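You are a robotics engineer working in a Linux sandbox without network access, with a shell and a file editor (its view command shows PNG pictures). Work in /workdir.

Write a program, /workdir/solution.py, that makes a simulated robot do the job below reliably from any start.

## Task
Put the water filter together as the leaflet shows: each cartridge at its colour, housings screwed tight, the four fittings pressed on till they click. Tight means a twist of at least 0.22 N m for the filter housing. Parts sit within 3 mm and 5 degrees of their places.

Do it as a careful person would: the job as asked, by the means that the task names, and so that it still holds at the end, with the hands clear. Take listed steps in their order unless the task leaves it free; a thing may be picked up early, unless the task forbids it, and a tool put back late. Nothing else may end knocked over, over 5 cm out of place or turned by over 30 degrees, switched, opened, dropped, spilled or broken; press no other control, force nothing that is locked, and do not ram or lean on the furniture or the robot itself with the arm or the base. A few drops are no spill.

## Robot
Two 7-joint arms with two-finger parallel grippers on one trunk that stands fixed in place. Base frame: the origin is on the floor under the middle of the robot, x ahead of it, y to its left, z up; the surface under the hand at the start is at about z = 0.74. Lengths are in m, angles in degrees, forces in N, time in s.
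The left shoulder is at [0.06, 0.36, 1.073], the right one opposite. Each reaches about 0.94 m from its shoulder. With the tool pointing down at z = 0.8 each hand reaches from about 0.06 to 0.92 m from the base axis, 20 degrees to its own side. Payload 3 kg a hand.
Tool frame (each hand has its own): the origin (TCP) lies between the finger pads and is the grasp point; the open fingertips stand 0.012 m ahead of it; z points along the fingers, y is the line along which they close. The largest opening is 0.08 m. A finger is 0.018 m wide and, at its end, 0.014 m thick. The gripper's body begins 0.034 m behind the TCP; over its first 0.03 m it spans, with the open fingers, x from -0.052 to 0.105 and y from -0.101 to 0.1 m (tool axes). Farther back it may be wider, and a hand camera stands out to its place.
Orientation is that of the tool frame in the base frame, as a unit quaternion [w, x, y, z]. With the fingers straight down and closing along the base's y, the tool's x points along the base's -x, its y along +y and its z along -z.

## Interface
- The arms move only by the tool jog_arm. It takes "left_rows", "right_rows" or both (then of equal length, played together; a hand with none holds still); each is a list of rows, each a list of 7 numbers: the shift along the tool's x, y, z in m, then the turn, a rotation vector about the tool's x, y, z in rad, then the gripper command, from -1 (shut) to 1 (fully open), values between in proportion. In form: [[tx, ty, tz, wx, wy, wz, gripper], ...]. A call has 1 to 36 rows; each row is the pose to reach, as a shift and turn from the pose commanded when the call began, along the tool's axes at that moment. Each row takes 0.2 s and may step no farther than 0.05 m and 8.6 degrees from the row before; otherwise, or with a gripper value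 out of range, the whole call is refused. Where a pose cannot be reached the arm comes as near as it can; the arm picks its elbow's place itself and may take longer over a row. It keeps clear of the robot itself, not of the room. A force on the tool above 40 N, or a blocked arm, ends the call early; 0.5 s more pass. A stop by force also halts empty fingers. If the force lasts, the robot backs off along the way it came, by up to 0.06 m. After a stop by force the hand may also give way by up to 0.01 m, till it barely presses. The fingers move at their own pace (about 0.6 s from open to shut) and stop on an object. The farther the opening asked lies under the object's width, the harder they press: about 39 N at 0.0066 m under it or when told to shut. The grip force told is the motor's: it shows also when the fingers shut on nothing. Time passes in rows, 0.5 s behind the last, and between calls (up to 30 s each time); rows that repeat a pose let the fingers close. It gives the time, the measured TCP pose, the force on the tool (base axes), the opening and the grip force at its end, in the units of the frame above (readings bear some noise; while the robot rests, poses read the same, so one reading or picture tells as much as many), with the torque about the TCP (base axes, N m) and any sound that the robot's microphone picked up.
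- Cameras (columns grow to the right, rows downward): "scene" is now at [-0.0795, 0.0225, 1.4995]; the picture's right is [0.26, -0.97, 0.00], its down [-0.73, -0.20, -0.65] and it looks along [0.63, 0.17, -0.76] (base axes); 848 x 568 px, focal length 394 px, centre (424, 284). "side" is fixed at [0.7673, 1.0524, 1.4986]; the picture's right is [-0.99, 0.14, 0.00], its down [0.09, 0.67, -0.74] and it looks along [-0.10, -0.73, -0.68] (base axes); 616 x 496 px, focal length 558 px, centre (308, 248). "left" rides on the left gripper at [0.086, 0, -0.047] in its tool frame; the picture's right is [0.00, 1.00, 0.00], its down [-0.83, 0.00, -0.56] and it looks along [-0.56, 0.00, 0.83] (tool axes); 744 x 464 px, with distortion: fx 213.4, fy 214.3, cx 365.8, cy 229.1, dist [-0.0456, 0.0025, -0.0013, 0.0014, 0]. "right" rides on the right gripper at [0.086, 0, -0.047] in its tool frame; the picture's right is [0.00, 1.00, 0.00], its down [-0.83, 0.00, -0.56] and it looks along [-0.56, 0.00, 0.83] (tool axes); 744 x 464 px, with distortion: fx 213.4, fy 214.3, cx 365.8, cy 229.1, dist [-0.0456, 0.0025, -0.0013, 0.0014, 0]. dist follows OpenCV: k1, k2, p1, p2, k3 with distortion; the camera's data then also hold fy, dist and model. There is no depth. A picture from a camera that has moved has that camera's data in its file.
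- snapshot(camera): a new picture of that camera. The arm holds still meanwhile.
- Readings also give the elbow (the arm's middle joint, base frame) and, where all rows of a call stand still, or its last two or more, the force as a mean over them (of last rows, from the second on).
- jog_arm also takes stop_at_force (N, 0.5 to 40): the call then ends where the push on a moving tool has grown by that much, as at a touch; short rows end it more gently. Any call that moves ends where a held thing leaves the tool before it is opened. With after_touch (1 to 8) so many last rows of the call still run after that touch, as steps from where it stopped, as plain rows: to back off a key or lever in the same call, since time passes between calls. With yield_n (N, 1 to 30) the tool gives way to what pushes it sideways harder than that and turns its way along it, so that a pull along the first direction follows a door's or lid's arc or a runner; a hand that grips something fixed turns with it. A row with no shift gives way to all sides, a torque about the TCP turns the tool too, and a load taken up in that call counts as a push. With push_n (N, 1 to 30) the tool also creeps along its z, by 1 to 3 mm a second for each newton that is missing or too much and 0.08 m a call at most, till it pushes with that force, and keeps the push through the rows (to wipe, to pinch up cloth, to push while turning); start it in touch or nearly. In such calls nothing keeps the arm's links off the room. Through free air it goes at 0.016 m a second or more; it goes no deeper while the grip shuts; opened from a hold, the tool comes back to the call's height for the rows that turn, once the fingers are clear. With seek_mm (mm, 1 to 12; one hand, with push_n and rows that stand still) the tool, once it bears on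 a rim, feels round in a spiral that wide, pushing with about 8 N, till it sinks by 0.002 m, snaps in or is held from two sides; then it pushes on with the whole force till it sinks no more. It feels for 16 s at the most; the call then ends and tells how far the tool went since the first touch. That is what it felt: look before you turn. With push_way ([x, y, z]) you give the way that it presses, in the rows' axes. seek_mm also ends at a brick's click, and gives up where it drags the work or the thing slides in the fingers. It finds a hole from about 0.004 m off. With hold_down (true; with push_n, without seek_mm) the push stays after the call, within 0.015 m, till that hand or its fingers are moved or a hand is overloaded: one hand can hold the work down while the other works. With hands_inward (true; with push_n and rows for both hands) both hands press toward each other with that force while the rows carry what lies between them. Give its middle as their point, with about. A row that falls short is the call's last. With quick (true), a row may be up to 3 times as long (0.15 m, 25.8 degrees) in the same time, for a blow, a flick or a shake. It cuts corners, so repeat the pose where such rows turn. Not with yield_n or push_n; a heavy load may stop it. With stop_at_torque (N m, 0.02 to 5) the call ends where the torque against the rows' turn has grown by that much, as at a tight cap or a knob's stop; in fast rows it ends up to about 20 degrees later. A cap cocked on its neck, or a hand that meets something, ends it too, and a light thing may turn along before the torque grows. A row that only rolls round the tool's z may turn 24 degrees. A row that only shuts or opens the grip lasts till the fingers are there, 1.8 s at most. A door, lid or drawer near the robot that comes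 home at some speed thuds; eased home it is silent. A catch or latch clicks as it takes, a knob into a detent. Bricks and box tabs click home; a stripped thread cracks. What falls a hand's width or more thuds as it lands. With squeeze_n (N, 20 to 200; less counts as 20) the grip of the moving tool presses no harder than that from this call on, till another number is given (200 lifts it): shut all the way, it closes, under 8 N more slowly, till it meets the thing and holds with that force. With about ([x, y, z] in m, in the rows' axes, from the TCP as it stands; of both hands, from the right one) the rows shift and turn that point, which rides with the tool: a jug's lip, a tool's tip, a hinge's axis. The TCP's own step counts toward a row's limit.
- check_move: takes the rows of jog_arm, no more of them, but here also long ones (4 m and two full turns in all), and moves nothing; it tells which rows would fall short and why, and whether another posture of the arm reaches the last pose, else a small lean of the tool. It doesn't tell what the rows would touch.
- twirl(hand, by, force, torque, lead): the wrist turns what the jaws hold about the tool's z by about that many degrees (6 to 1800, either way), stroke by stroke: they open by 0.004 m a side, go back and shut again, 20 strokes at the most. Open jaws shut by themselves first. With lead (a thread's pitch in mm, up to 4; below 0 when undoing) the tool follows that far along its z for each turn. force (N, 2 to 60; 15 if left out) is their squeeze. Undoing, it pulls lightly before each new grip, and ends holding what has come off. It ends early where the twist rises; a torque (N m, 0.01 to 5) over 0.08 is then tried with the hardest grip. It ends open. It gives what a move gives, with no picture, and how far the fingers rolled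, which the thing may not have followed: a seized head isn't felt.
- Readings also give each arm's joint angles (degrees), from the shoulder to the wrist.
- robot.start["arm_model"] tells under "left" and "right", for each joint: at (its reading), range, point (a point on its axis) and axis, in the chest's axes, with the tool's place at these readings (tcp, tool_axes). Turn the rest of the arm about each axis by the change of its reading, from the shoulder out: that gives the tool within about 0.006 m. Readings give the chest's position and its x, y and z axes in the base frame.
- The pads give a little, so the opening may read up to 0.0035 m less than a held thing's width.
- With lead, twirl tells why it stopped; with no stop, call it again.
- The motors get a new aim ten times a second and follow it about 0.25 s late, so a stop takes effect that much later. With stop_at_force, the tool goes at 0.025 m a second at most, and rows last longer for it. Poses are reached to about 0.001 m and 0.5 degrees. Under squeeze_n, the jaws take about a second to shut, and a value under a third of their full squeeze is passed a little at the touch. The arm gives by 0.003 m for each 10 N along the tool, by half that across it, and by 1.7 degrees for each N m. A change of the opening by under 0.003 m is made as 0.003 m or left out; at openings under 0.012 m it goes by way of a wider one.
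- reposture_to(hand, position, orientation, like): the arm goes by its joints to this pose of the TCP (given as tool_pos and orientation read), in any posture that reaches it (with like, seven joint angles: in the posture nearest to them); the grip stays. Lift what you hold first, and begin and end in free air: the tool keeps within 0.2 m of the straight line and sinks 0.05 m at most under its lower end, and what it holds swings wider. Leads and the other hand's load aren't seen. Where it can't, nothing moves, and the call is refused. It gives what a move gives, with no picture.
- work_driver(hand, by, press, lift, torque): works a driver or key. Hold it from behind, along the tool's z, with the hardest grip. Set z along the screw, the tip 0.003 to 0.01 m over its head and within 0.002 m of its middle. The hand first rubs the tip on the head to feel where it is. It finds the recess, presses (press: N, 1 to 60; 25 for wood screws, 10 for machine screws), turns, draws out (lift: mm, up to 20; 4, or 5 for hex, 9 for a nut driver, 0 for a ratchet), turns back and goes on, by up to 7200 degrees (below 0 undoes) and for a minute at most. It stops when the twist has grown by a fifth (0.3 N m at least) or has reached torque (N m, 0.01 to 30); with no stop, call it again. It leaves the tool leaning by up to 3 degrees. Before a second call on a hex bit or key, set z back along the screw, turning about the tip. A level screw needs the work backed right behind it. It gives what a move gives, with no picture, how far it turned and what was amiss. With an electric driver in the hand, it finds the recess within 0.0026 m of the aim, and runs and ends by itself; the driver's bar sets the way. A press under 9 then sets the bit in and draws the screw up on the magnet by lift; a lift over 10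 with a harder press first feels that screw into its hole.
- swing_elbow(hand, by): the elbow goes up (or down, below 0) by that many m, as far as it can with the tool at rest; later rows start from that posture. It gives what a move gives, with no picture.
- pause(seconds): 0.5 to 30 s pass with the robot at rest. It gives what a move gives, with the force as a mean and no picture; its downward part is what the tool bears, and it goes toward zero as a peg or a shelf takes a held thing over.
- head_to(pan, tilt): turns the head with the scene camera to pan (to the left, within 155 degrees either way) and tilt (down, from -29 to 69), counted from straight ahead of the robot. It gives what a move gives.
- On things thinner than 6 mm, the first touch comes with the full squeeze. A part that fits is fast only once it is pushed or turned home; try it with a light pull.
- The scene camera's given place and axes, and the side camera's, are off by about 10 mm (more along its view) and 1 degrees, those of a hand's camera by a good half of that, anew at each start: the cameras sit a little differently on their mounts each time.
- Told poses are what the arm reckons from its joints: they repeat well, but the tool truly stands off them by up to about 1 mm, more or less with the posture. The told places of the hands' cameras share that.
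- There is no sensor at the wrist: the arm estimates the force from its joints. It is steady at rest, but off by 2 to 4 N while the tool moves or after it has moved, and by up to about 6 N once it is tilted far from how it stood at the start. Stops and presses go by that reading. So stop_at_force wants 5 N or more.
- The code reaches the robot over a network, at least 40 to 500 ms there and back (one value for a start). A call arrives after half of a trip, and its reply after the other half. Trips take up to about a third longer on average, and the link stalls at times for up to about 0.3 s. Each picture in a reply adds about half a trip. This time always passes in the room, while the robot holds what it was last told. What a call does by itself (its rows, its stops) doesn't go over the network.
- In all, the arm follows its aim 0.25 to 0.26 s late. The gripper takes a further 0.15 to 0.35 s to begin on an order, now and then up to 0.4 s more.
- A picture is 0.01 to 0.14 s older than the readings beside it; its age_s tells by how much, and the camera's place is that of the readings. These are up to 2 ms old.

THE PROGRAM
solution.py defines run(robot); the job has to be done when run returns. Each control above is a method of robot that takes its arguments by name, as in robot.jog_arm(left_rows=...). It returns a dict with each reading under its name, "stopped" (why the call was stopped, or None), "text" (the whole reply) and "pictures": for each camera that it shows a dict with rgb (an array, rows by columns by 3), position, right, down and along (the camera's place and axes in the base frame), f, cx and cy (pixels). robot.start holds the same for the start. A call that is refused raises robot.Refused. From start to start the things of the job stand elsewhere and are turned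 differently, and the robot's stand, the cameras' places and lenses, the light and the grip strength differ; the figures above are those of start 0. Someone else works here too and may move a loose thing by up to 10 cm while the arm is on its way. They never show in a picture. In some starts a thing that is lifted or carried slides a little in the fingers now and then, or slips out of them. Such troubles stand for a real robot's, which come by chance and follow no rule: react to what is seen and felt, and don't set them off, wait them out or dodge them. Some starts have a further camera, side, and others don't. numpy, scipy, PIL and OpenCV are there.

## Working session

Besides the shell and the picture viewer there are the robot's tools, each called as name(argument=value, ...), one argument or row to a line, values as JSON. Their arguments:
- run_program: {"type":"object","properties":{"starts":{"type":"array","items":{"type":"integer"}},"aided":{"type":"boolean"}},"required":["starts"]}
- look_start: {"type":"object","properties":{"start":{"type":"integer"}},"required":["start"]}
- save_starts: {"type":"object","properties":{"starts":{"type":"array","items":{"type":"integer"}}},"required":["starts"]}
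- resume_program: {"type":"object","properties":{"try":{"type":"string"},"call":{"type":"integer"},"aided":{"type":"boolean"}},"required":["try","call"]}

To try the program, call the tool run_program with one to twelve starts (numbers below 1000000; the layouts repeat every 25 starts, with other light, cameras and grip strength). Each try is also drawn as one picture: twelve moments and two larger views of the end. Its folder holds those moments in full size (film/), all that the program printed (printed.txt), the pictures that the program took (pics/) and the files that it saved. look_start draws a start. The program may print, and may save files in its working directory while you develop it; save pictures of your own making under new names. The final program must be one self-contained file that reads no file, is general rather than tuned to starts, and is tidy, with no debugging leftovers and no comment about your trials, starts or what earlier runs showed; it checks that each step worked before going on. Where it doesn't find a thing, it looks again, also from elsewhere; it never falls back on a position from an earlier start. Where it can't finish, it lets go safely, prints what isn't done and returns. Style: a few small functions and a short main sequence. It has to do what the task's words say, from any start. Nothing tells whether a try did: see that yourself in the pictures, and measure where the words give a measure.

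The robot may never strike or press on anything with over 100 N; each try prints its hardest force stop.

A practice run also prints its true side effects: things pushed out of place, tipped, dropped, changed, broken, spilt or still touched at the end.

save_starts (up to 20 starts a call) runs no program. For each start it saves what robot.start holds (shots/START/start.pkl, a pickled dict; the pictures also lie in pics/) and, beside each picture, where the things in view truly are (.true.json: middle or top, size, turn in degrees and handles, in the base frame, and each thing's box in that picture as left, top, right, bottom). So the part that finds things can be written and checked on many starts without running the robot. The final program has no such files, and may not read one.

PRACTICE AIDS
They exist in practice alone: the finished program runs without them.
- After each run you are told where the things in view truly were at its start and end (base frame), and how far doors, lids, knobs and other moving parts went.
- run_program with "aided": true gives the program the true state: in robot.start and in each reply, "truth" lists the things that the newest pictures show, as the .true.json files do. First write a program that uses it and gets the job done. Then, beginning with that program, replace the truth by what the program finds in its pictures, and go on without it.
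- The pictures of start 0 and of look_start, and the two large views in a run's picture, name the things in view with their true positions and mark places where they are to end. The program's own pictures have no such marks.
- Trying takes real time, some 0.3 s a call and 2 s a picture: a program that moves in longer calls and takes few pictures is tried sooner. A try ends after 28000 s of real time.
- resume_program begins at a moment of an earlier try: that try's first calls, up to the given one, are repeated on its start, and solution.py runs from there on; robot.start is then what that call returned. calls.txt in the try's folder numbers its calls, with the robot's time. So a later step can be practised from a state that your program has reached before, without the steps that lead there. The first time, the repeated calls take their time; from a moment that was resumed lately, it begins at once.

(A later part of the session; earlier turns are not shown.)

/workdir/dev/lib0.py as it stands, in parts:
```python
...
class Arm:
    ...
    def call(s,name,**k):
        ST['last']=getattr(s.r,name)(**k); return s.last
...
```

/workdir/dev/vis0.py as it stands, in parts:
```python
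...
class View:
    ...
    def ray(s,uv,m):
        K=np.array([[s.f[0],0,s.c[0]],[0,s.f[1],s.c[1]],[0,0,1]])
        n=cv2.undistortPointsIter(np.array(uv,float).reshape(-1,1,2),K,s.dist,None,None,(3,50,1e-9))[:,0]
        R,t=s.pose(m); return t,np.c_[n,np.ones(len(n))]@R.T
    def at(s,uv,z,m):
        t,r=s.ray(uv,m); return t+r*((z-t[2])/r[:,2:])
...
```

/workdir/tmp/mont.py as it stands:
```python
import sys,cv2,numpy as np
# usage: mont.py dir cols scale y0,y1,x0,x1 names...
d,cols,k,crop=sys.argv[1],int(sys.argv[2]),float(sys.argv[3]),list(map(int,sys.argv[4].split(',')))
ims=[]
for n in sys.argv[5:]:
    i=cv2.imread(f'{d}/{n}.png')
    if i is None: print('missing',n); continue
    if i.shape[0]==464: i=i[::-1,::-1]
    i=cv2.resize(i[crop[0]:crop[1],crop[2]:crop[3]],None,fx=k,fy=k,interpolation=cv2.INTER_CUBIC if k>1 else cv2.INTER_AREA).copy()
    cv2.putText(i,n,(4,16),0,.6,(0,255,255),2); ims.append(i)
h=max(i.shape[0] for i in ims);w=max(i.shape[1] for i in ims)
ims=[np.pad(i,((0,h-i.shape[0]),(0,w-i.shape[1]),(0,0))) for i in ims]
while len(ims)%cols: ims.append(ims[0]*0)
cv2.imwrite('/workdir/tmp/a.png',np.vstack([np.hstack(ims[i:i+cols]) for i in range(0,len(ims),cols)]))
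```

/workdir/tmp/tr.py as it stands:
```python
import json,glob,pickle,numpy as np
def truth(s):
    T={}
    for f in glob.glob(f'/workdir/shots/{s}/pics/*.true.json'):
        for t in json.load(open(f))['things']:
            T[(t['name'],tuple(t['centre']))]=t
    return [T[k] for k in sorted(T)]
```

View /workdir/tmp/a.png

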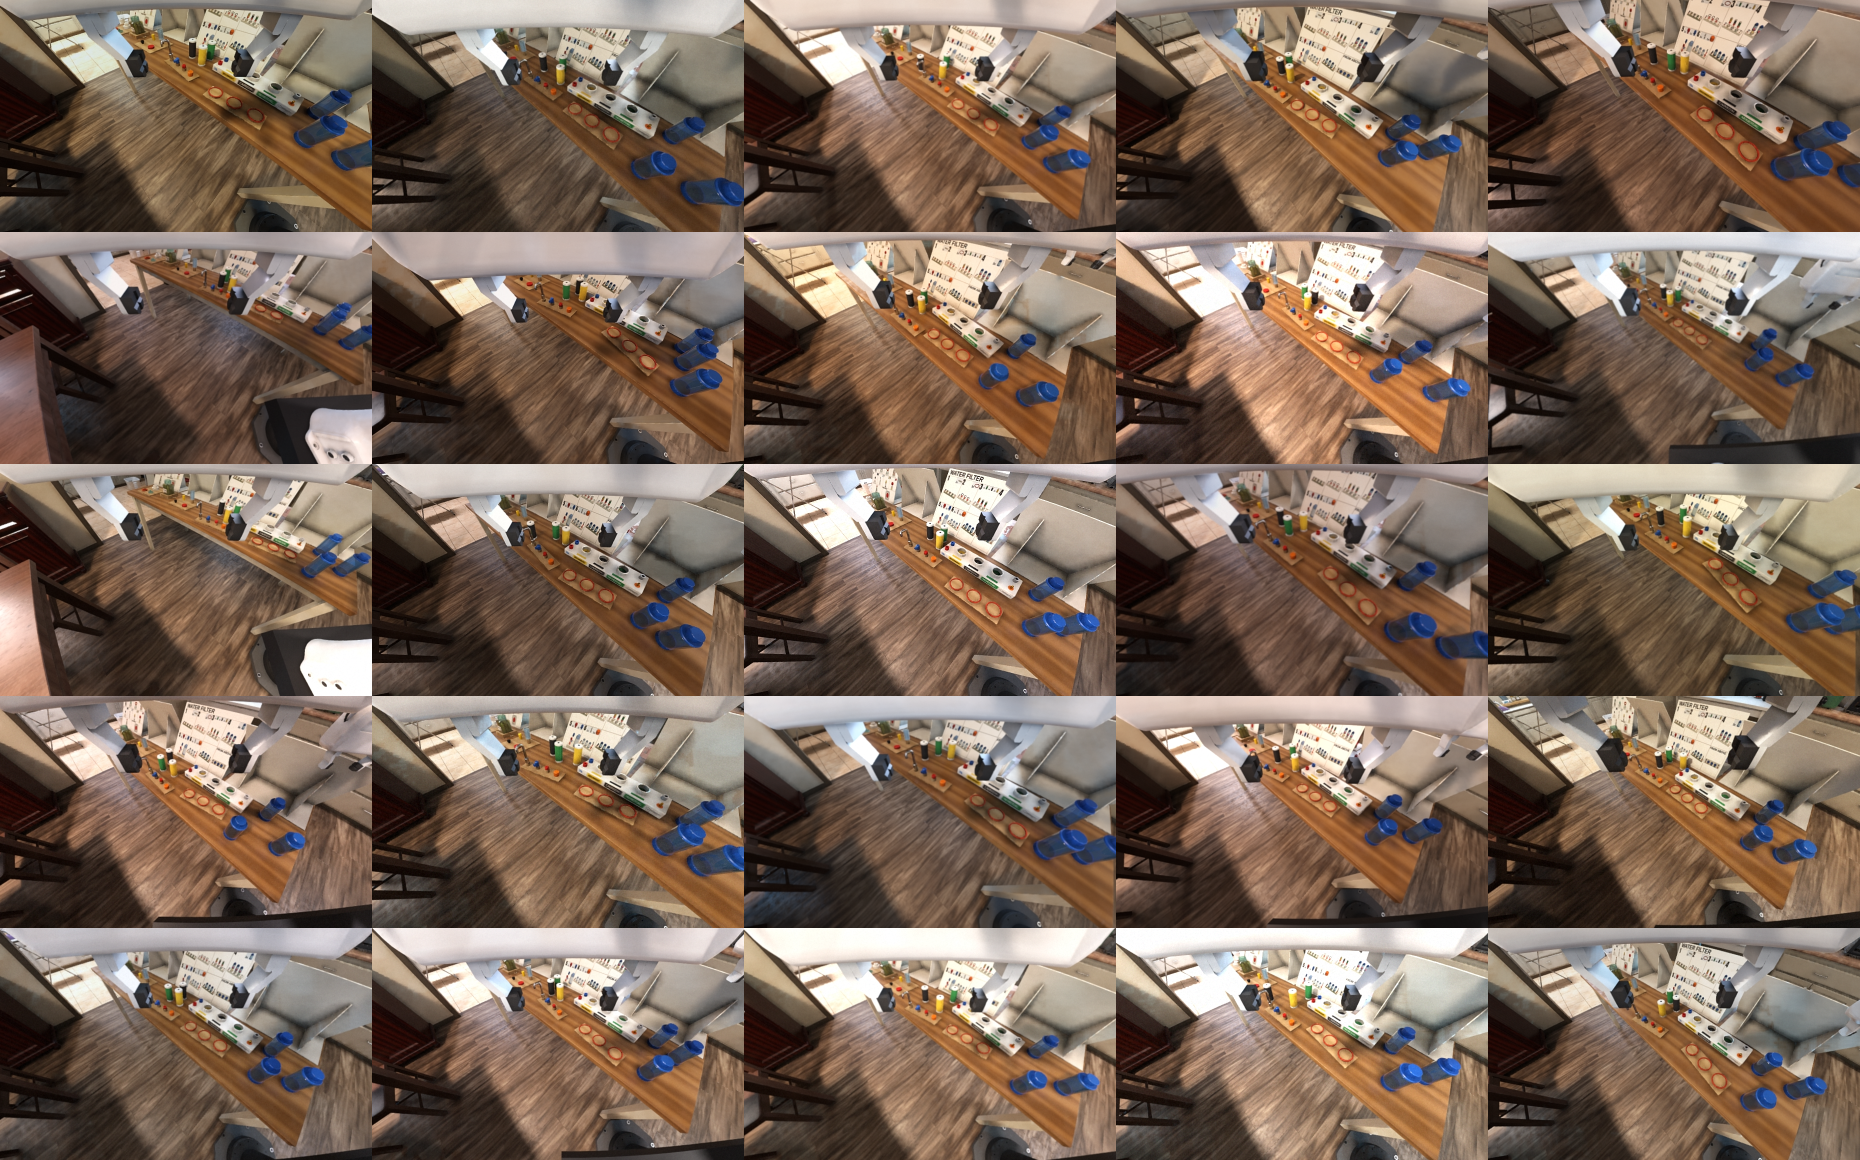

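```bash
cd /workdir && cat dev/e10.py | head -40; cat dev/e11.py; python3 - <<'E'
import sys; sys.path.insert(0,'tmp')
from tr import *
import numpy as np
names=set()
for s in range(25):
    T=truth(s); names|={t['name'] for t in T}
    b=[t for t in T if t['name']=='filter base'][0]; c=np.array(b['centre'][:2]); y=np.radians(b['yaw']+180)
    A=np.array([np.cos(y),np.sin(y)]);B=np.array([-A[1],A[0]]); V=np.array([-1,1])/2**.5
    print(s,b['yaw']+180,round((c+.162*A-.1175*B)@V,3),end=' | ')
print(names)
E
```

```text
def run(robot):
    L=Arm(robot,'left')
    def show(tag,name):
        d=L.snap(tag)
        t=min(things(d,name),key=lambda t:np.linalg.norm(np.array(t['centre'])-L.p))
        b=things(d,'filter base')
        print('  >>',tag,t['tilt'],t['centre'],t['foot_top_z'],t['yaw'],b and b[0]['centre'])
    R=down(0,5); c=np.array([.8245,.506,.820])
    L.go(L.p+Z*.08,g=1); L.go(c+Z*.08,R); L.go(c,R,step=.02,hold=2); show('c0','sedi')
    L.jog([[0,0,0,0,0,0,-1]],squeeze_n=40); L.g=-1; L.rep('close'); L.go(c+Z*.07,R); show('c1','sedi')
    R=down(-45,5)
    for k,off in enumerate((.003,.002,.001,0)):
        L.go(bp(.088,off,.874),R,hold=2); show(f'c2{k}','sedi')
        L.go(bp(.088,off,.862),R,step=.002,stop_at_force=14,hold=2); show(f'c3{k}','sedi')
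        if L.p[2]<.865: break
    L.go(bp(.088,off,.852),R,step=.002,stop_at_force=20,hold=2); show('c4','sedi')
    L.go(L.p,R,g=1,hold=3); L.go(L.p+Z*.06,R); show('c5','sedi')
    R=down(-45); c=np.array([.4235,.155,.840])
    L.go(np.array([*L.p[:2],.95])); L.go(c+Z*.10,R); L.go(c,R,step=.01,hold=2); show('h0','housing')
    L.jog([[0,0,0,0,0,0,-1]],squeeze_n=200); L.g=-1; L.rep('close'); L.go(c+Z*.14,R); show('h1','filter housing')
    L.go(bp(.088,0,.972),R,hold=2); show('h2','filter housing')
    L.go(bp(.088,0,.895),R,step=.004,stop_at_force=10,hold=2); show('h3','filter housing')
    L.go(bp(.088,0,.875),R,step=.002,stop_at_force=10,hold=2); show('h4','filter housing')
def run(robot):
    L=Arm(robot,'left')
    def show(tag,name='filter housing'):
        d=L.snap(tag)
        t=min(things(d,name),key=lambda t:np.linalg.norm(np.array(t['centre'])-L.p))
        b=things(d,'filter base'); c=things(d,'sedi')
        print('  >>',tag,t['tilt'],t['centre'],t['foot_top_z'],t['yaw'],b and (b[0]['centre'],b[0]['yaw']),c and c[0]['foot_top_z'])
    L.g=-1
    for k in range(9):
        L.jog([[0,0,0,0,0,np.radians(20*j),-1] for j in range(1,8)] ,push_n=8,stop_at_torque=.35); L.rep('turn'); show(f't{k}')
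        if L.last['stopped']: break
        p=L.p; L.jog([[0,0,0,0,0,0,op(.066)]]); 
        L.jog([[0,0,0,0,0,-np.radians(20*j),op(.066)] for j in range(1,8)]); L.jog([[0,0,0,0,0,0,-1]]); L.rep('back')
    L.call('pause',seconds=1); L.rep('pause')
0 41.0 -0.411 | 1 49.0 -0.373 | 2 41.0 -0.41 | 3 43.0 -0.381 | 4 46.0 -0.381 | 5 41.0 -0.396 | 6 47.0 -0.408 | 7 38.0 -0.418 | 8 53.0 -0.375 | 9 47.0 -0.41 | 10 46.0 -0.383 | 11 49.0 -0.375 | 12 47.0 -0.368 | 13 41.0 -0.409 | 14 43.0 -0.4 | 15 44.0 -0.419 | 16 45.0 -0.4 | 17 41.0 -0.397 | 18 41.0 -0.405 | 19 44.0 -0.384 | 20 41.0 -0.405 | 21 40.0 -0.425 | 22 37.0 -0.417 | 23 42.0 -0.419 | 24 43.0 -0.416 | {'carbon cartridge', 'drain stopper', 'feeder flower', 'inlet elbow', 'tap knob', 'feeder leaflet', 'filter base', 'spout', 'mineral cartridge', 'seal board', 'filter housing', 'housing seal', 'sediment cartridge'}
```

```bash
cd /workdir && python3 - <<'E'
import sys; sys.path.insert(0,'dev')
from vis0 import *
m=np.load('tmp/ba3.npy')[:6]
V={n:View(f'runs/004_start3/{n}.pkl') for n in('leaf0','leaf1','leaf2','leaf3')}
off={'leaf0':(0,0),'leaf1':(967,0),'leaf2':(0,603),'leaf3':(967,603)}
def px(n,x,y): return (743-((x-off[n][0]+.5)/1.3-.5),463-((y-off[n][1]+.5)/1.3-.5))
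def tri(*obs):
    A=np.zeros((3,3));b=np.zeros(3)
    for n,x,y in obs:
        t,r=V[n].ray([px(n,x,y)],m); r=r[0]/np.linalg.norm(r[0]); M=np.eye(3)-np.outer(r,r); A+=M;b+=M@t
    p=np.linalg.solve(A,b); return np.array([(p[0]+p[1])/2**.5,(p[1]-p[0])/2**.5,p[2]])
print('top right',tri(('leaf0',875,222),('leaf1',1612,137)))
print('top left',tri(('leaf0',311,196),('leaf3',1357,673)))
print('foot left',tri(('leaf0',259,525),('leaf3',1273,1041)))
print('mid', tri(('leaf0',668,458),('leaf1',1398,444),('leaf2',528,893),('leaf3',1877,979)))
def onz(n,x,y,z): p=V[n].at([px(n,x,y)],z,m)[0]; return np.array([(p[0]+p[1])/2**.5,(p[1]-p[0])/2**.5,p[2]])
print(onz('leaf2',722,1147,.743),onz('leaf2',7,1126,.743),onz('leaf2',750,1142,.743))
E
```

```text
top right [ 0.6762 -0.5238  1.0027]
top left [ 1.0955 -0.5174  1.0032]
foot left [ 1.0909 -0.37    0.7523]
mid [ 0.7883 -0.4414  0.8633]
[ 0.6783 -0.3725  0.743 ] [ 1.1008 -0.3723  0.743 ] [ 0.6602 -0.3738  0.743 ]
```

```bash
mkdir -p /workdir/src && cd /workdir && cat > src/a_arm.py <<'E'
"""Assembles the water filter with the left arm and its hand camera.

A pose is [x, y, z, azimuth, pitch]: the camera faces along the azimuth and the
fingers lean that way by the pitch, so the jaws always close level.
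"""
import itertools
from dataclasses import dataclass

import cv2
import numpy as np
from scipy.ndimage import gaussian_filter1d
from scipy.optimize import least_squares
from scipy.spatial.transform import Rotation

UP = np.array([0.0, 0.0, 1.0])


class Trouble(Exception):
    """A step did not work."""


# ---------------------------------------------------------------- the arm

def turned(vector):
    return Rotation.from_rotvec(vector).as_matrix()


def heading(degrees):
    angle = np.radians(degrees)
    return np.stack([np.cos(angle), np.sin(angle), 0 * angle], -1)


def bearing(vector):
    return np.degrees(np.arctan2(vector[..., 1], vector[..., 0]))


def wrapped(degrees, middle=0):
    return (degrees - middle + 180) % 360 - 180 + middle


def tool_axes(pose):
    ahead, side, pitch = heading(pose[3]), heading(pose[3] + 90), np.radians(pose[4])
    along = ahead * np.sin(pitch) - UP * np.cos(pitch)
    return np.stack([np.cross(side, along), side, along], -1)


def lifted(pose, height):
    return pose + np.array([0, 0, height, 0, 0])


class Arm:
    """One arm. Rows count from the commanded pose, so that is tracked as `aim`."""

    def __init__(self, robot, side):
        self.robot, self.side = robot, side
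        self.shoulder = np.array([0.06, 0.36 if side == "left" else -0.36, 1.073])
        self.read(robot.start)
        self.aim, self.aim_axes, self.jaws = self.position, self.axes, 1.0

    def read(self, reply):
        w, x, y, z = reply[self.side + "_orientation"]
        self.axes = Rotation.from_quat([x, y, z, w]).as_matrix()
        self.position = np.array(reply[self.side + "_tool_pos"])
        self.force = np.array(reply[self.side + "_ft_force"])
        self.twist = reply[self.side + "_ft_torque"][2]
        self.width = reply[self.side + "_gripper_width"]
        self.stopped, self.text = reply.get("stopped"), reply.get("text", "")

    def unwound(self, pose):
        """The same pose, with the azimuth counted in the wrist's range."""
        middle = bearing(pose[:3] - self.shoulder) - 45
        return np.array([*pose[:3], wrapped(pose[3], middle), pose[4]])

    @property
    def pose(self):
        azimuth = bearing(self.aim_axes[:, 1]) - 90
        along = self.aim_axes[:, 2]
        pitch = np.degrees(np.arctan2(along @ heading(azimuth), -along[2]))
        return self.unwound(np.array([*self.aim, azimuth, pitch]))

    def row(self, pose):
        turn = Rotation.from_matrix(self.aim_axes.T @ tool_axes(pose)).as_rotvec()
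        return [*map(float, (pose[:3] - self.aim) @ self.aim_axes), *map(float, turn), self.jaws]

    def play(self, poses, **options):
        """One call. The aim then follows the reading, by half where they nearly agree."""
        rows = {self.side + "_rows": [self.row(pose) for pose in poses]}
        self.read(self.robot.jog_arm(**rows, **options))
        goal, axes = poses[-1][:3], tool_axes(poses[-1])
        miss, tilt = self.position - goal, Rotation.from_matrix(self.axes @ axes.T).as_rotvec()
        share = 1.0 if self.stopped or np.linalg.norm(miss) > 0.0012 else 0.5
        self.aim, self.aim_axes = goal + share * miss, turned(share * tilt) @ axes

    def move(self, goal, speed=0.18, spin=38, **options):
        """Goes straight to a pose; False if it was stopped on the way."""
        start, goal = self.pose, self.unwound(goal)
        seconds = max(np.linalg.norm((goal - start)[:3]) / speed, np.abs(goal - start)[3:].sum() / spin)
        poses = list(np.linspace(start, goal, int(seconds / 0.2) + 2)[1:]) + [goal]
        while poses:
            count = 20 if len(poses) > 22 else 22
            self.play(poses[:count], **options)
            poses = [] if self.stopped else poses[count:]
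        return not self.stopped

    def grip(self, width, **options):
        self.jaws = float(np.clip(width / 0.04 - 1, -1, 1))
        self.play([self.pose], **options)
        return self.width

    def reaches(self, *poses):
        """Whether the arm can follow the way through these poses."""
        way = [self.pose] + [self.unwound(pose) for pose in poses]
        rows = [self.row(pose) for a, b in zip(way, way[1:])
                for pose in np.linspace(a, b, int(abs(b[3] - a[3]) / 60) + 2)[1:]]
        return "every row is in reach" in self.robot.check_move(**{self.side + "_rows": rows})["text"]

E
cat > src/c_plan.py <<'E'

# ---------------------------------------------------------------- planning

AZIMUTHS = np.arange(-180, 180, 10)
PITCHES = np.arange(-50, 56, 5)


def box_points(*spans):
    """Points on the faces of a box, at most 12 mm apart."""
    grid = np.array(list(itertools.product(*[np.linspace(a, b, int(abs(b - a) / 0.012) + 2) for a, b in spans])))
    return grid[((grid == grid.min(0)) | (grid == grid.max(0))).any(1)]


BODY = np.vstack([box_points((-0.021, 0.021), (-0.101, 0.101), (-0.07, -0.034)),
                  box_points((-0.03, 0.03), (-0.101, 0.101), (-0.11, -0.10)),
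                  box_points((-0.052, -0.025), (-0.017, 0.017), (-0.08, -0.043)),
                  box_points((0.072, 0.107), (-0.015, 0.015), (-0.08, -0.04)),
                  box_points((0.02, 0.08), (-0.015, 0.015), (-0.07, -0.06))])


def finger_points(width):
    half = np.vstack([box_points((-0.009, 0.009), (width / 2, width / 2 + 0.014), (-0.01, 0.012)),
                      box_points((-0.01, 0.01), (width / 2 + 0.015, width / 2 + 0.026), (-0.034, -0.02))])
    return np.vstack([half, half * [1, -1, 1]])


def clearance(points, posts):
    """Least distance of each set of points from upright cylinders (x, y, radius, top)."""
    least = np.full(points.shape[:-2], 1.0)
    for x, y, radius, top in posts:
        out, over = np.hypot(points[..., 0] - x, points[..., 1] - y) - radius, points[..., 2] - top
        distance = np.where((out > 0) & (over > 0), np.hypot(out, over), np.maximum(out, over))
        least = np.minimum(least, distance.min(-1))
    return least


def pose_costs(arm, poses, width, posts, base):
    """How awkward each pose is: little room, little reach to spare, much lean."""
    axes = np.array([tool_axes(pose) for pose in poses])
    tcp, along = poses[:, :3], axes[:, :, 2]
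    hand = tcp[:, None] + np.vstack([BODY, finger_points(width)]) @ axes.transpose(0, 2, 1)
    flange = tcp - 0.207 * along
    inward = arm.shoulder - flange
    inward -= along * (inward * along).sum(1, keepdims=True)
    wrist = flange + 0.088 * inward / np.linalg.norm(inward, axis=1, keepdims=True)
    links = np.stack([tcp - 0.14 * along, flange, wrist, 0.85 * wrist + 0.15 * arm.shoulder], 1)
    behind = (hand - base[:3]) @ heading(base[3] + 90) - min(0, (tcp[0] - base[:3]) @ heading(base[3] + 90))
    room = np.minimum.reduce([clearance(hand, posts), clearance(links, posts) - 0.06,
                              hand[:, :len(BODY), 2].min(1) - (base[2] - 0.02), behind.min(1) + 0.115])
    spare = 0.7194 - np.linalg.norm(wrist - arm.shoulder, axis=1)
    roll = np.abs(wrapped(poses[:, 3] - bearing(tcp - arm.shoulder) + 45))
    costs = (np.maximum(0.025 - room, 0) ** 2 * 2e4 + np.maximum(0.02 - spare, 0) * 100
             + np.abs(poses[:, 4]) / 25 + roll / 200 + np.maximum(roll - 120, 0) / 10)
    return np.where((room > 0.002) & (spare > 0.001) & (roll < 150), costs, np.inf)
E
cat > tmp/plan_test.py <<'E'
import sys,time; sys.path.insert(0,'tmp')
from tr import truth
exec(open('src/a_arm.py').read()+open('src/c_plan.py').read())
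class A: shoulder=np.array([.06,.36,1.073])
G=np.array(list(itertools.product(AZIMUTHS,PITCHES)),float)
def table(p,z,w,posts,base,off=0,daz=0):
    az=G[:,0]+daz
    poses=np.c_[np.array([p[0],p[1],z])+off*heading(az+90),az,G[:,1]]
    return pose_costs(A,poses,w,posts,base).reshape(36,-1)
def best(a,b):
    t=a[:,None]+b[None]; i,j,k=np.unravel_index(t.argmin(),t.shape); return '%.1f(%d,%d,%d)'%(t.min(),AZIMUTHS[i],AZIMUTHS[j],PITCHES[k])
for s in range(25):
    T=truth(s); g=lambda n:[np.array(t['centre']) for t in T if n in t['name']]
    b=[t for t in T if t['name']=='filter base'][0]; base=np.array([*b['centre'][:2],.774,b['yaw']+180]); Aa=heading(base[3]);B=heading(base[3]+90)
    base[:3]+=.004*Aa
    bp=lambda a,b:base[:3]+a*Aa+b*B
    by=[t for t in T if t['name']=='spout'][0]['yaw']+180; nose=heading(by+90)
    knob,stop=g('knob')[0],g('stopper')[0]; el=g('elbow')[0]-.0055*nose; sp=g('spout')[0]-.017*nose
    fit=[(*knob[:2],.013,.767),(*stop[:2],.009,.775),(*el[:2],.02,.784)]; spout=[(*(sp+k*nose)[:2],.008,.856) for k in (0,.019,.038)]
    hs=[(*h[:2],.029,.848) for h in g('filter housing')]; bs=[(*bp(a,0)[:2],.05,.79) for a in np.linspace(-.16,.16,7)]
    cs={k:g(n)[0] for k,n in ((1,'sediment'),(0,'carbon'),(-1,'mineral'))}; done=[]; out=[]
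    for k in sorted(cs,key=lambda k:np.linalg.norm((cs[k]-A.shoulder)[:2])):
        c=cs.pop(k); posts=fit+spout+hs+done+[(*x[:2],.019,.83) for x in cs.values()]
        out.append('%.3f:'%np.linalg.norm((c-A.shoulder)[:2])+best(table(c,.822,.066,posts+bs,base),table(bp(.088*k,0),.862,.066,posts,base))); done.append((*bp(.088*k,0)[:2],.019,.866))
    hs=[(*bp(.088*k,0)[:2],r,z) for k in(-1,0,1) for r,z in((.0285,.874),(.018,.886))]
    out.append('S'+best(table(stop,.775,.034,[fit[0],fit[2]]+spout+hs+bs,base),table(bp(.158,.024),.801,.034,hs,base)))
    out.append('K'+best(table(knob,.762,.04,spout+hs+bs,base),table(bp(-.162,.024),.79,.04,hs,base)))
    for z in(.836,.85):
        a=table(sp,z,.03,hs+bs,base,0,by); c=table(bp(-.162,-.022),z+.026,.03,hs,base,0,base[3])
        t=(a+c); t[np.abs(wrapped(AZIMUTHS+90))>20]=np.inf; i,k=np.unravel_index(t.argmin(),t.shape); out.append('P%.1f(%d,%d)'%(t.min(),AZIMUTHS[i],PITCHES[k]))
    print(s,*out)
E
time python3 tmp/plan_test.py
```

```text
0 0.788:0.6(-30,-50,0) 0.833:1.4(0,-60,15) 0.871:4.5(40,-100,30) S6.0(30,-120,20) K4.2(-30,-110,-15) P9.1(-70,40) P4.5(-70,35)
1 0.757:0.3(30,-50,0) 0.849:2.0(0,-60,20) 0.884:5.6(0,10,30) S5.9(50,-160,20) K4.4(70,-100,-20) P7.0(-70,15) P2.0(-70,15)
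2 0.781:0.0(-30,-50,0) 0.877:3.0(0,-60,35) 0.888:8.3(40,-100,35) S7.3(10,-120,25) K4.4(-80,-110,-15) P4.1(-110,-5) P1.2(-70,5)
3 0.779:0.1(-20,-50,0) 0.858:3.0(-10,-10,25) 0.897:4.9(10,-10,40) S5.4(50,-70,20) K4.7(-30,-110,-10) P5.1(-110,0) P1.5(-70,5)
4 0.801:2.0(-80,-50,0) 0.832:1.4(0,-60,15) 0.910:inf(-180,-180,-50) S6.0(40,-70,20) K4.6(-30,-100,-25) P8.4(-70,20) P2.8(-70,25)
5 0.730:0.3(0,-50,0) 0.792:0.6(-30,-20,5) 0.863:2.8(-10,-10,30) S6.0(40,-120,20) K4.2(-30,-110,-15) P5.2(-110,0) P1.6(-70,10)
6 0.799:1.3(-30,-50,5) 0.826:1.3(-20,-60,15) 0.866:3.2(-10,10,30) S6.3(50,-70,20) K4.5(-30,-100,-25) P7.5(-70,15) P2.4(-70,15)
7 0.757:0.4(40,-50,0) 0.830:2.2(-10,-20,15) 0.842:1.9(-10,-20,20) S6.3(40,-120,20) K4.3(-30,-110,-20) P1.8(-110,-10) P0.5(-110,0)
8 0.791:0.9(-60,-40,5) 0.839:2.1(10,-80,20) 0.898:5.1(10,0,40) S7.6(10,-110,25) K4.9(-30,-10,10) P6.7(-70,10) P1.6(-70,10)
9 0.807:0.8(-30,-50,10) 0.846:1.8(0,-60,20) 0.892:7.6(0,10,35) S6.3(40,-70,20) K4.5(-30,-100,-25) P8.7(-70,40) P3.3(-70,30)
10 0.749:0.1(-50,-50,0) 0.801:0.6(0,-60,5) 0.864:3.2(10,-90,25) S6.0(40,-70,20) K4.6(-30,-100,-25) P7.1(-70,15) P2.0(-70,15)
11 0.782:0.7(0,-50,0) 0.838:1.8(0,-60,20) 0.875:6.5(40,10,30) S6.9(10,-160,20) K3.9(-30,-100,-20) P2.5(-110,-10) P1.2(-70,5)
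12 0.753:0.5(-40,-40,0) 0.809:2.0(20,-60,10) 0.843:1.9(-10,-90,20) S7.1(40,20,-15) K5.4(90,-100,-25) P2.9(-110,-10) P1.0(-110,0)
13 0.808:0.9(-20,-60,10) 0.835:1.5(0,-50,15) 0.909:11.3(10,-50,50) S6.0(40,-120,20) K4.2(-30,-110,-15) P1.8(-110,-10) P0.5(-110,0)
14 0.770:0.2(-80,-50,0) 0.901:6.5(-160,-160,-45) 0.905:16.9(-170,-50,-45) S5.4(40,-70,20) K4.7(-30,-110,-10) P7.9(-70,20) P2.6(-70,20)
15 0.741:0.2(-70,-50,0) 0.810:0.9(-20,-60,10) 0.872:3.7(10,-100,30) S5.6(30,-70,20) K4.9(-30,-20,15) P1.8(-110,-10) P0.5(-110,0)
16 0.795:1.1(-40,-50,5) 0.834:1.4(10,-60,15) 0.909:12.2(-160,-170,-50) S5.9(50,-70,20) K4.7(-30,-100,-25) P7.5(-70,15) P2.4(-70,15)
17 0.849:2.0(10,-50,20) 0.871:3.1(10,-10,30) 0.901:5.4(10,-10,40) S6.1(40,-120,20) K4.2(-30,-110,-15) P1.8(-110,-10) P0.5(-110,0)
18 0.751:0.2(-80,-50,0) 0.860:2.8(0,-10,25) 0.883:3.6(0,-10,40) S6.1(50,-120,20) K4.2(-30,-110,-15) P7.0(-70,15) P2.0(-70,15)
19 0.798:0.5(-30,-50,5) 0.832:1.9(-30,-10,20) 0.880:3.6(10,-10,35) S5.6(40,-70,20) K4.9(-30,-20,15) P7.2(-70,15) P2.1(-70,15)
20 0.764:0.3(10,-50,0) 0.819:1.2(-30,-60,15) 0.828:1.5(-20,-90,15) S6.0(40,-120,20) K4.2(-30,-110,-15) P7.0(-70,15) P1.9(-70,10)
21 0.789:0.7(40,-50,0) 0.856:3.1(0,-20,25) 0.900:5.3(10,-10,40) S6.1(30,-120,20) K4.1(-30,-110,-20) P3.6(-110,-10) P1.6(-70,10)
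22 0.758:0.0(-30,-50,0) 0.840:1.7(-20,-60,20) 0.873:4.2(0,-100,25) S6.4(50,-80,20) K4.6(-30,-110,-25) P7.0(-70,15) P2.0(-70,15)
23 0.766:0.0(-30,-50,0) 0.834:1.4(0,-60,15) 0.862:4.2(50,-100,25) S5.7(40,-70,20) K4.6(-30,-110,-15) P1.8(-110,-10) P0.5(-110,0)
24 0.779:0.0(-30,-50,0) 0.813:1.2(0,-90,10) 0.895:4.7(0,-10,40) S5.4(50,-70,20) K4.7(-30,-110,-10) P2.5(-110,-10) P0.5(-110,0)
real	1m7.352s
user	1m5.309s
sys	0m2.075s
```

```bash
cd /workdir && cat > dev/d1.py <<'E'

import pickle
def run(robot):
    L,Rr=Arm(robot,'left'),Arm(robot,'right')
    Rr.move(lifted(Rr.pose,.08)); Rr.move(np.array([.35,-.40,1.15,0,0]))
    out=[]
    def snap(tag):
        r=robot.snapshot(camera='left'); d=dict(r['pictures']['left']); d.update(tag=tag,truth=r.get('truth'),tool=(L.position,L.axes),w=L.width); out.append(d); return d
    L.move(np.array([.58,.36,1.06,0,0])); d=snap('over')
    b=[t for t in d['truth'] if t['name']=='filter base'][0]; y=b['yaw']+180; o=np.array([*b['centre'][:2],0])+.004*heading(y)
    def at(a,b,z,az,p): return np.array([*(o+a*heading(y)+b*heading(y+90)+z*UP),y+az,p])
    for tag,p in (('c0',at(-.05,.03,.92,0,-10)),('c1',at(0,.03,.92,-90,0)),('c2',at(.05,.03,.92,-180,10)),('s0',at(.26,.06,.96,-90,0)),('s1',at(-.28,.06,.98,-90,0))):
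        ok=L.reaches(p); L.move(p); snap(tag); e=np.linalg.norm(L.position-p[:3])
        if not ok or e>.002 or L.stopped: print(tag,ok,round(e,4),L.stopped)
    L.move(at(.044,-.06,.90,-90,0)); L.grip(0); snap('f')
    pickle.dump(out,open('views.pkl','wb'))
E
cat src/a_arm.py dev/d1.py > solution.py
```

```text
(no output)
```

run_program(
  starts=[25,26],
  aided=true,
)

```text
start 25: the program ran to its end; ended at 37 s after 22 calls; force stops 0; side effects: none; picture: runs/019_start25/film.png
truly, at the start (base frame, m): filter base middle [0.675, 0.276, 0.765], turned -139.0 degrees; housing seal middle [0.612, 0.443, 0.758], turned -133.0 degrees; sediment cartridge middle [0.839, 0.479, 0.785], turned -147.0 degrees; housing seal middle [0.558, 0.384, 0.758], turned -133.0 degrees; carbon cartridge middle [0.915, 0.525, 0.785], turned -112.0 degrees; housing seal middle [0.503, 0.326, 0.758], turned -133.0 degrees; mineral cartridge middle [0.89, 0.431, 0.785], turned -127.0 degrees; filter housing middle [0.52, 0.078, 0.794], turned -131.0 degrees; filter housing middle [0.423, 0.189, 0.794], turned -155.0 degrees; filter housing middle [0.355, 0.102, 0.794], turned -108.0 degrees; spout middle [0.856, 0.651, 0.801], turned -144.0 degrees; tap knob middle [0.734, 0.538, 0.758], turned -144.0 degrees; inlet elbow middle [0.816, 0.605, 0.766], turned -144.0 degrees; drain stopper middle [0.775, 0.568, 0.762], turned -144.0 degrees; feeder leaflet middle [0.651, -0.015, 0.873], turned 45.0 degrees; feeder flower middle [0.689, -0.216, 0.763], turned 45.0 degrees
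truly, at the end (base frame, m): filter base middle [0.675, 0.276, 0.765], turned -139.0 degrees; housing seal middle [0.612, 0.443, 0.758], turned -133.0 degrees; sediment cartridge middle [0.839, 0.479, 0.785], turned -147.0 degrees; housing seal middle [0.558, 0.384, 0.758], turned -133.0 degrees; carbon cartridge middle [0.915, 0.525, 0.785], turned -112.0 degrees; housing seal middle [0.503, 0.326, 0.758], turned -133.0 degrees; mineral cartridge middle [0.89, 0.431, 0.785], turned -127.0 degrees; filter housing middle [0.52, 0.078, 0.794], turned -131.0 degrees; filter housing middle [0.423, 0.189, 0.794], turned -155.0 degrees; filter housing middle [0.355, 0.102, 0.794], turned -108.0 degrees; spout middle [0.856, 0.651, 0.801], turned -144.0 degrees; tap knob middle [0.734, 0.538, 0.758], turned -144.0 degrees; inlet elbow middle [0.816, 0.605, 0.766], turned -144.0 degrees; drain stopper middle [0.775, 0.568, 0.762], turned -144.0 degrees; water filter leaflet middle [0.967, 0.291, 0.873], turned -133.0 degrees; seal board middle [0.558, 0.384, 0.749], turned -133.0 degrees

start 26: the program ran to its end; ended at 30 s after 22 calls; force stops 0; side effects: none; picture: runs/019_start26/film.png
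truly, at the start (base frame, m): filter base middle [0.658, 0.28, 0.765], turned -131.0 degrees; housing seal middle [0.626, 0.423, 0.758], turned -134.0 degrees; sediment cartridge middle [0.807, 0.481, 0.785], turned -161.0 degrees; housing seal middle [0.571, 0.365, 0.758], turned -134.0 degrees; carbon cartridge middle [0.918, 0.574, 0.785], turned -106.0 degrees; housing seal middle [0.515, 0.307, 0.758], turned -134.0 degrees; mineral cartridge middle [0.902, 0.47, 0.785], turned -106.0 degrees; filter housing middle [0.511, 0.077, 0.794], turned -149.0 degrees; filter housing middle [0.408, 0.236, 0.794], turned -133.0 degrees; filter housing middle [0.342, 0.107, 0.794], turned -103.0 degrees; spout middle [0.821, 0.646, 0.801], turned -133.0 degrees; tap knob middle [0.723, 0.512, 0.758], turned -133.0 degrees; inlet elbow middle [0.79, 0.593, 0.766], turned -133.0 degrees; drain stopper middle [0.757, 0.549, 0.762], turned -133.0 degrees; feeder leaflet middle [0.651, -0.015, 0.873], turned 45.0 degrees; seal board middle [0.571, 0.365, 0.749], turned -134.0 degrees
truly, at the end (base frame, m): filter base middle [0.658, 0.28, 0.765], turned -131.0 degrees; housing seal middle [0.626, 0.423, 0.758], turned -134.0 degrees; sediment cartridge middle [0.807, 0.481, 0.785], turned -161.0 degrees; housing seal middle [0.571, 0.365, 0.758], turned -134.0 degrees; carbon cartridge middle [0.918, 0.574, 0.785], turned -106.0 degrees; housing seal middle [0.515, 0.307, 0.758], turned -134.0 degrees; mineral cartridge middle [0.902, 0.47, 0.785], turned -106.0 degrees; filter housing middle [0.511, 0.077, 0.794], turned -149.0 degrees; filter housing middle [0.408, 0.236, 0.794], turned -133.0 degrees; filter housing middle [0.342, 0.107, 0.794], turned -103.0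 degrees; spout middle [0.821, 0.646, 0.801], turned -133.0 degrees; tap knob middle [0.723, 0.512, 0.758], turned -133.0 degrees; inlet elbow middle [0.79, 0.593, 0.766], turned -133.0 degrees; drain stopper middle [0.757, 0.549, 0.762], turned -133.0 degrees; water filter leaflet middle [0.96, 0.298, 0.873], turned -134.0 degrees; seal board middle [0.571, 0.365, 0.749], turned -134.0 degrees
```

```bash
cd /workdir; cat runs/019_start25/printed.txt; ls runs/019_start25/pics; python3 tmp/mont.py runs/019_start25/pics 3 .85 0,464,0,744 $(cd runs/019_start25/pics; ls *_left.png | sed 's/.png//' | tail -7)
```

```text
000_left.json
000_left.png
000_right.json
000_right.png
000_scene.json
000_scene.png
000_side.json
000_side.png
005_left.json
005_left.png
008_left.json
008_left.png
012_left.json
012_left.png
015_left.json
015_left.png
019_left.json
019_left.png
023_left.json
023_left.png
027_left.json
027_left.png
```

View /workdir/tmp/a.png

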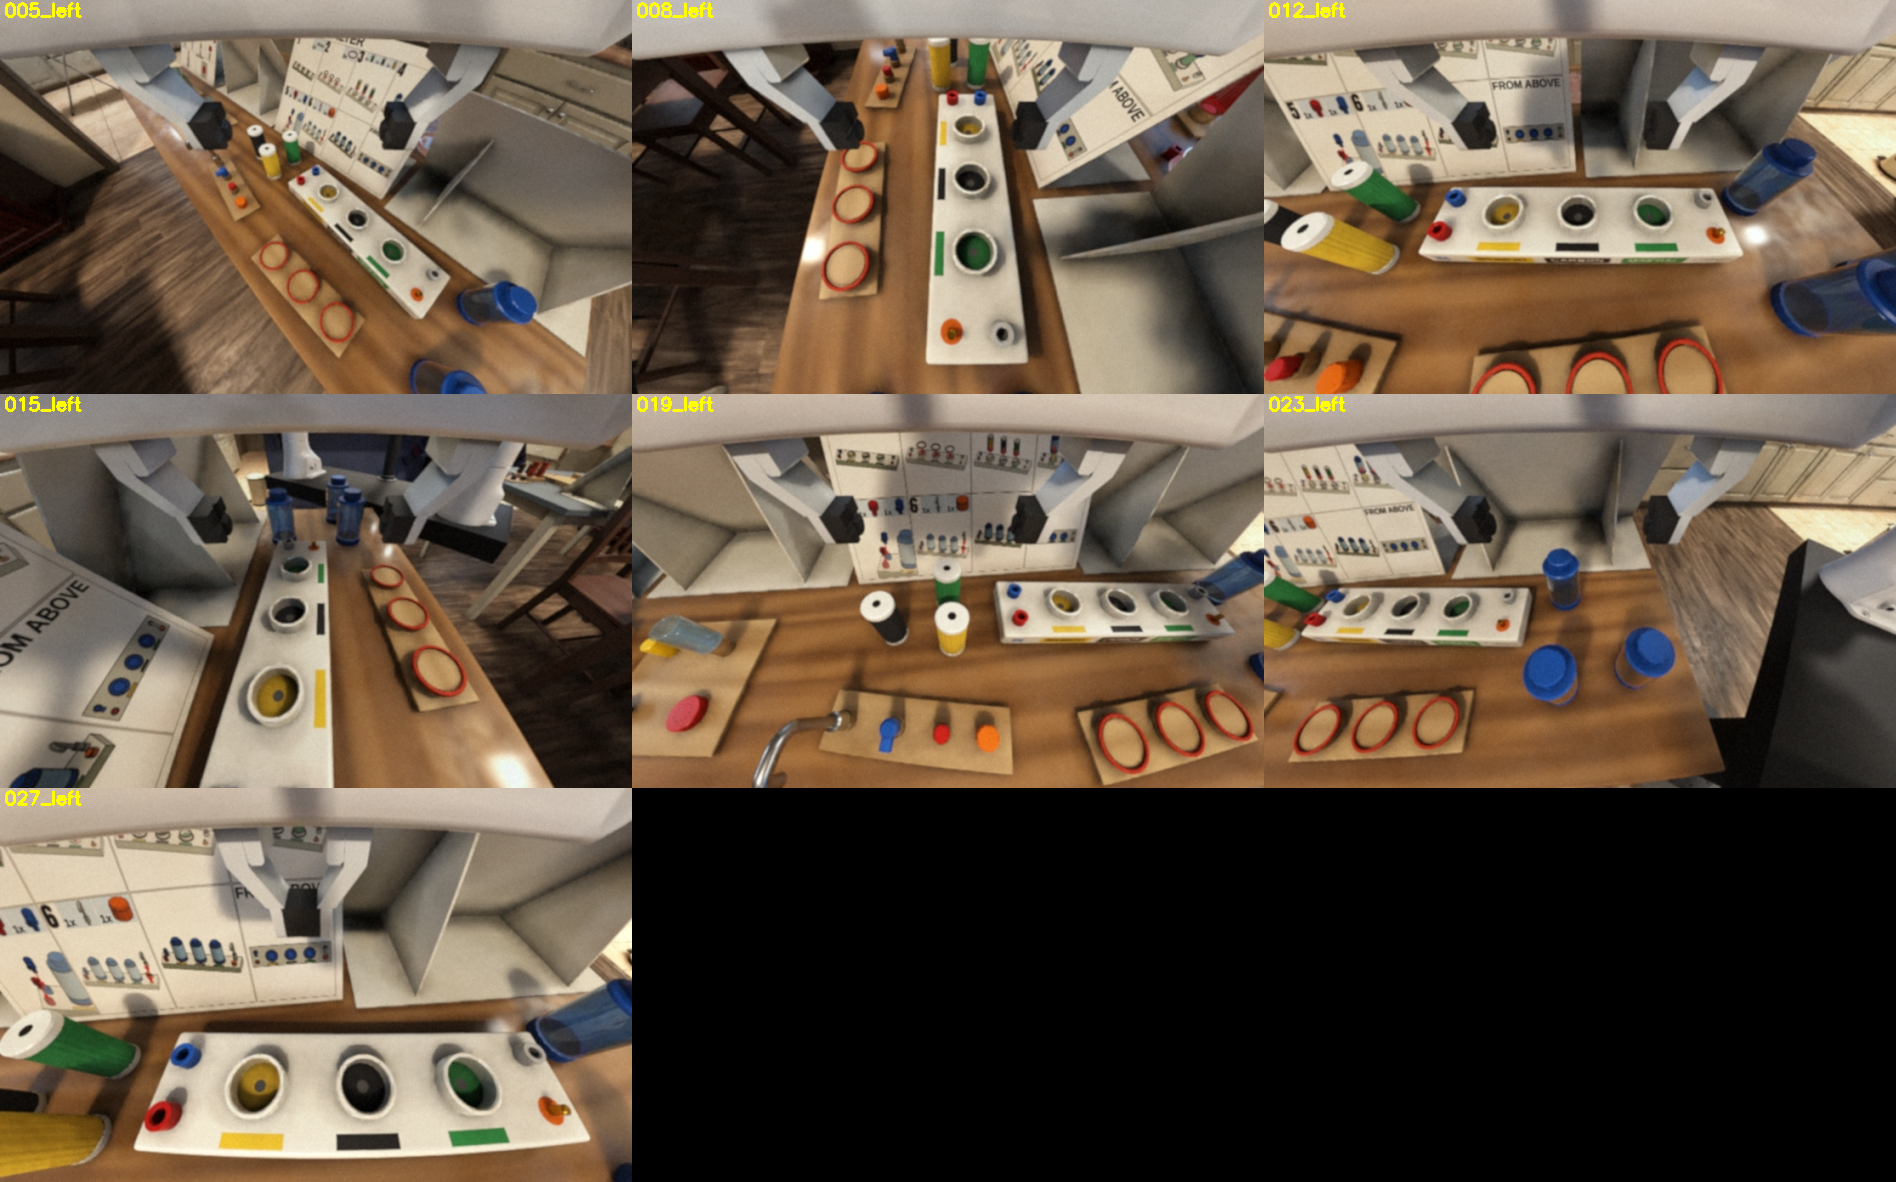

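```bash
cd /workdir && sed -i "s/('c1',at(0,.03,.92,-90,0)),('c2',at(.05,.03,.92,-180,10))/('c1',at(0,-.02,.92,-90,10)),('c2',at(.05,.03,.92,-180,-10))/" dev/d1.py && cat src/a_arm.py dev/d1.py > solution.py
```

```text
(no output)
```

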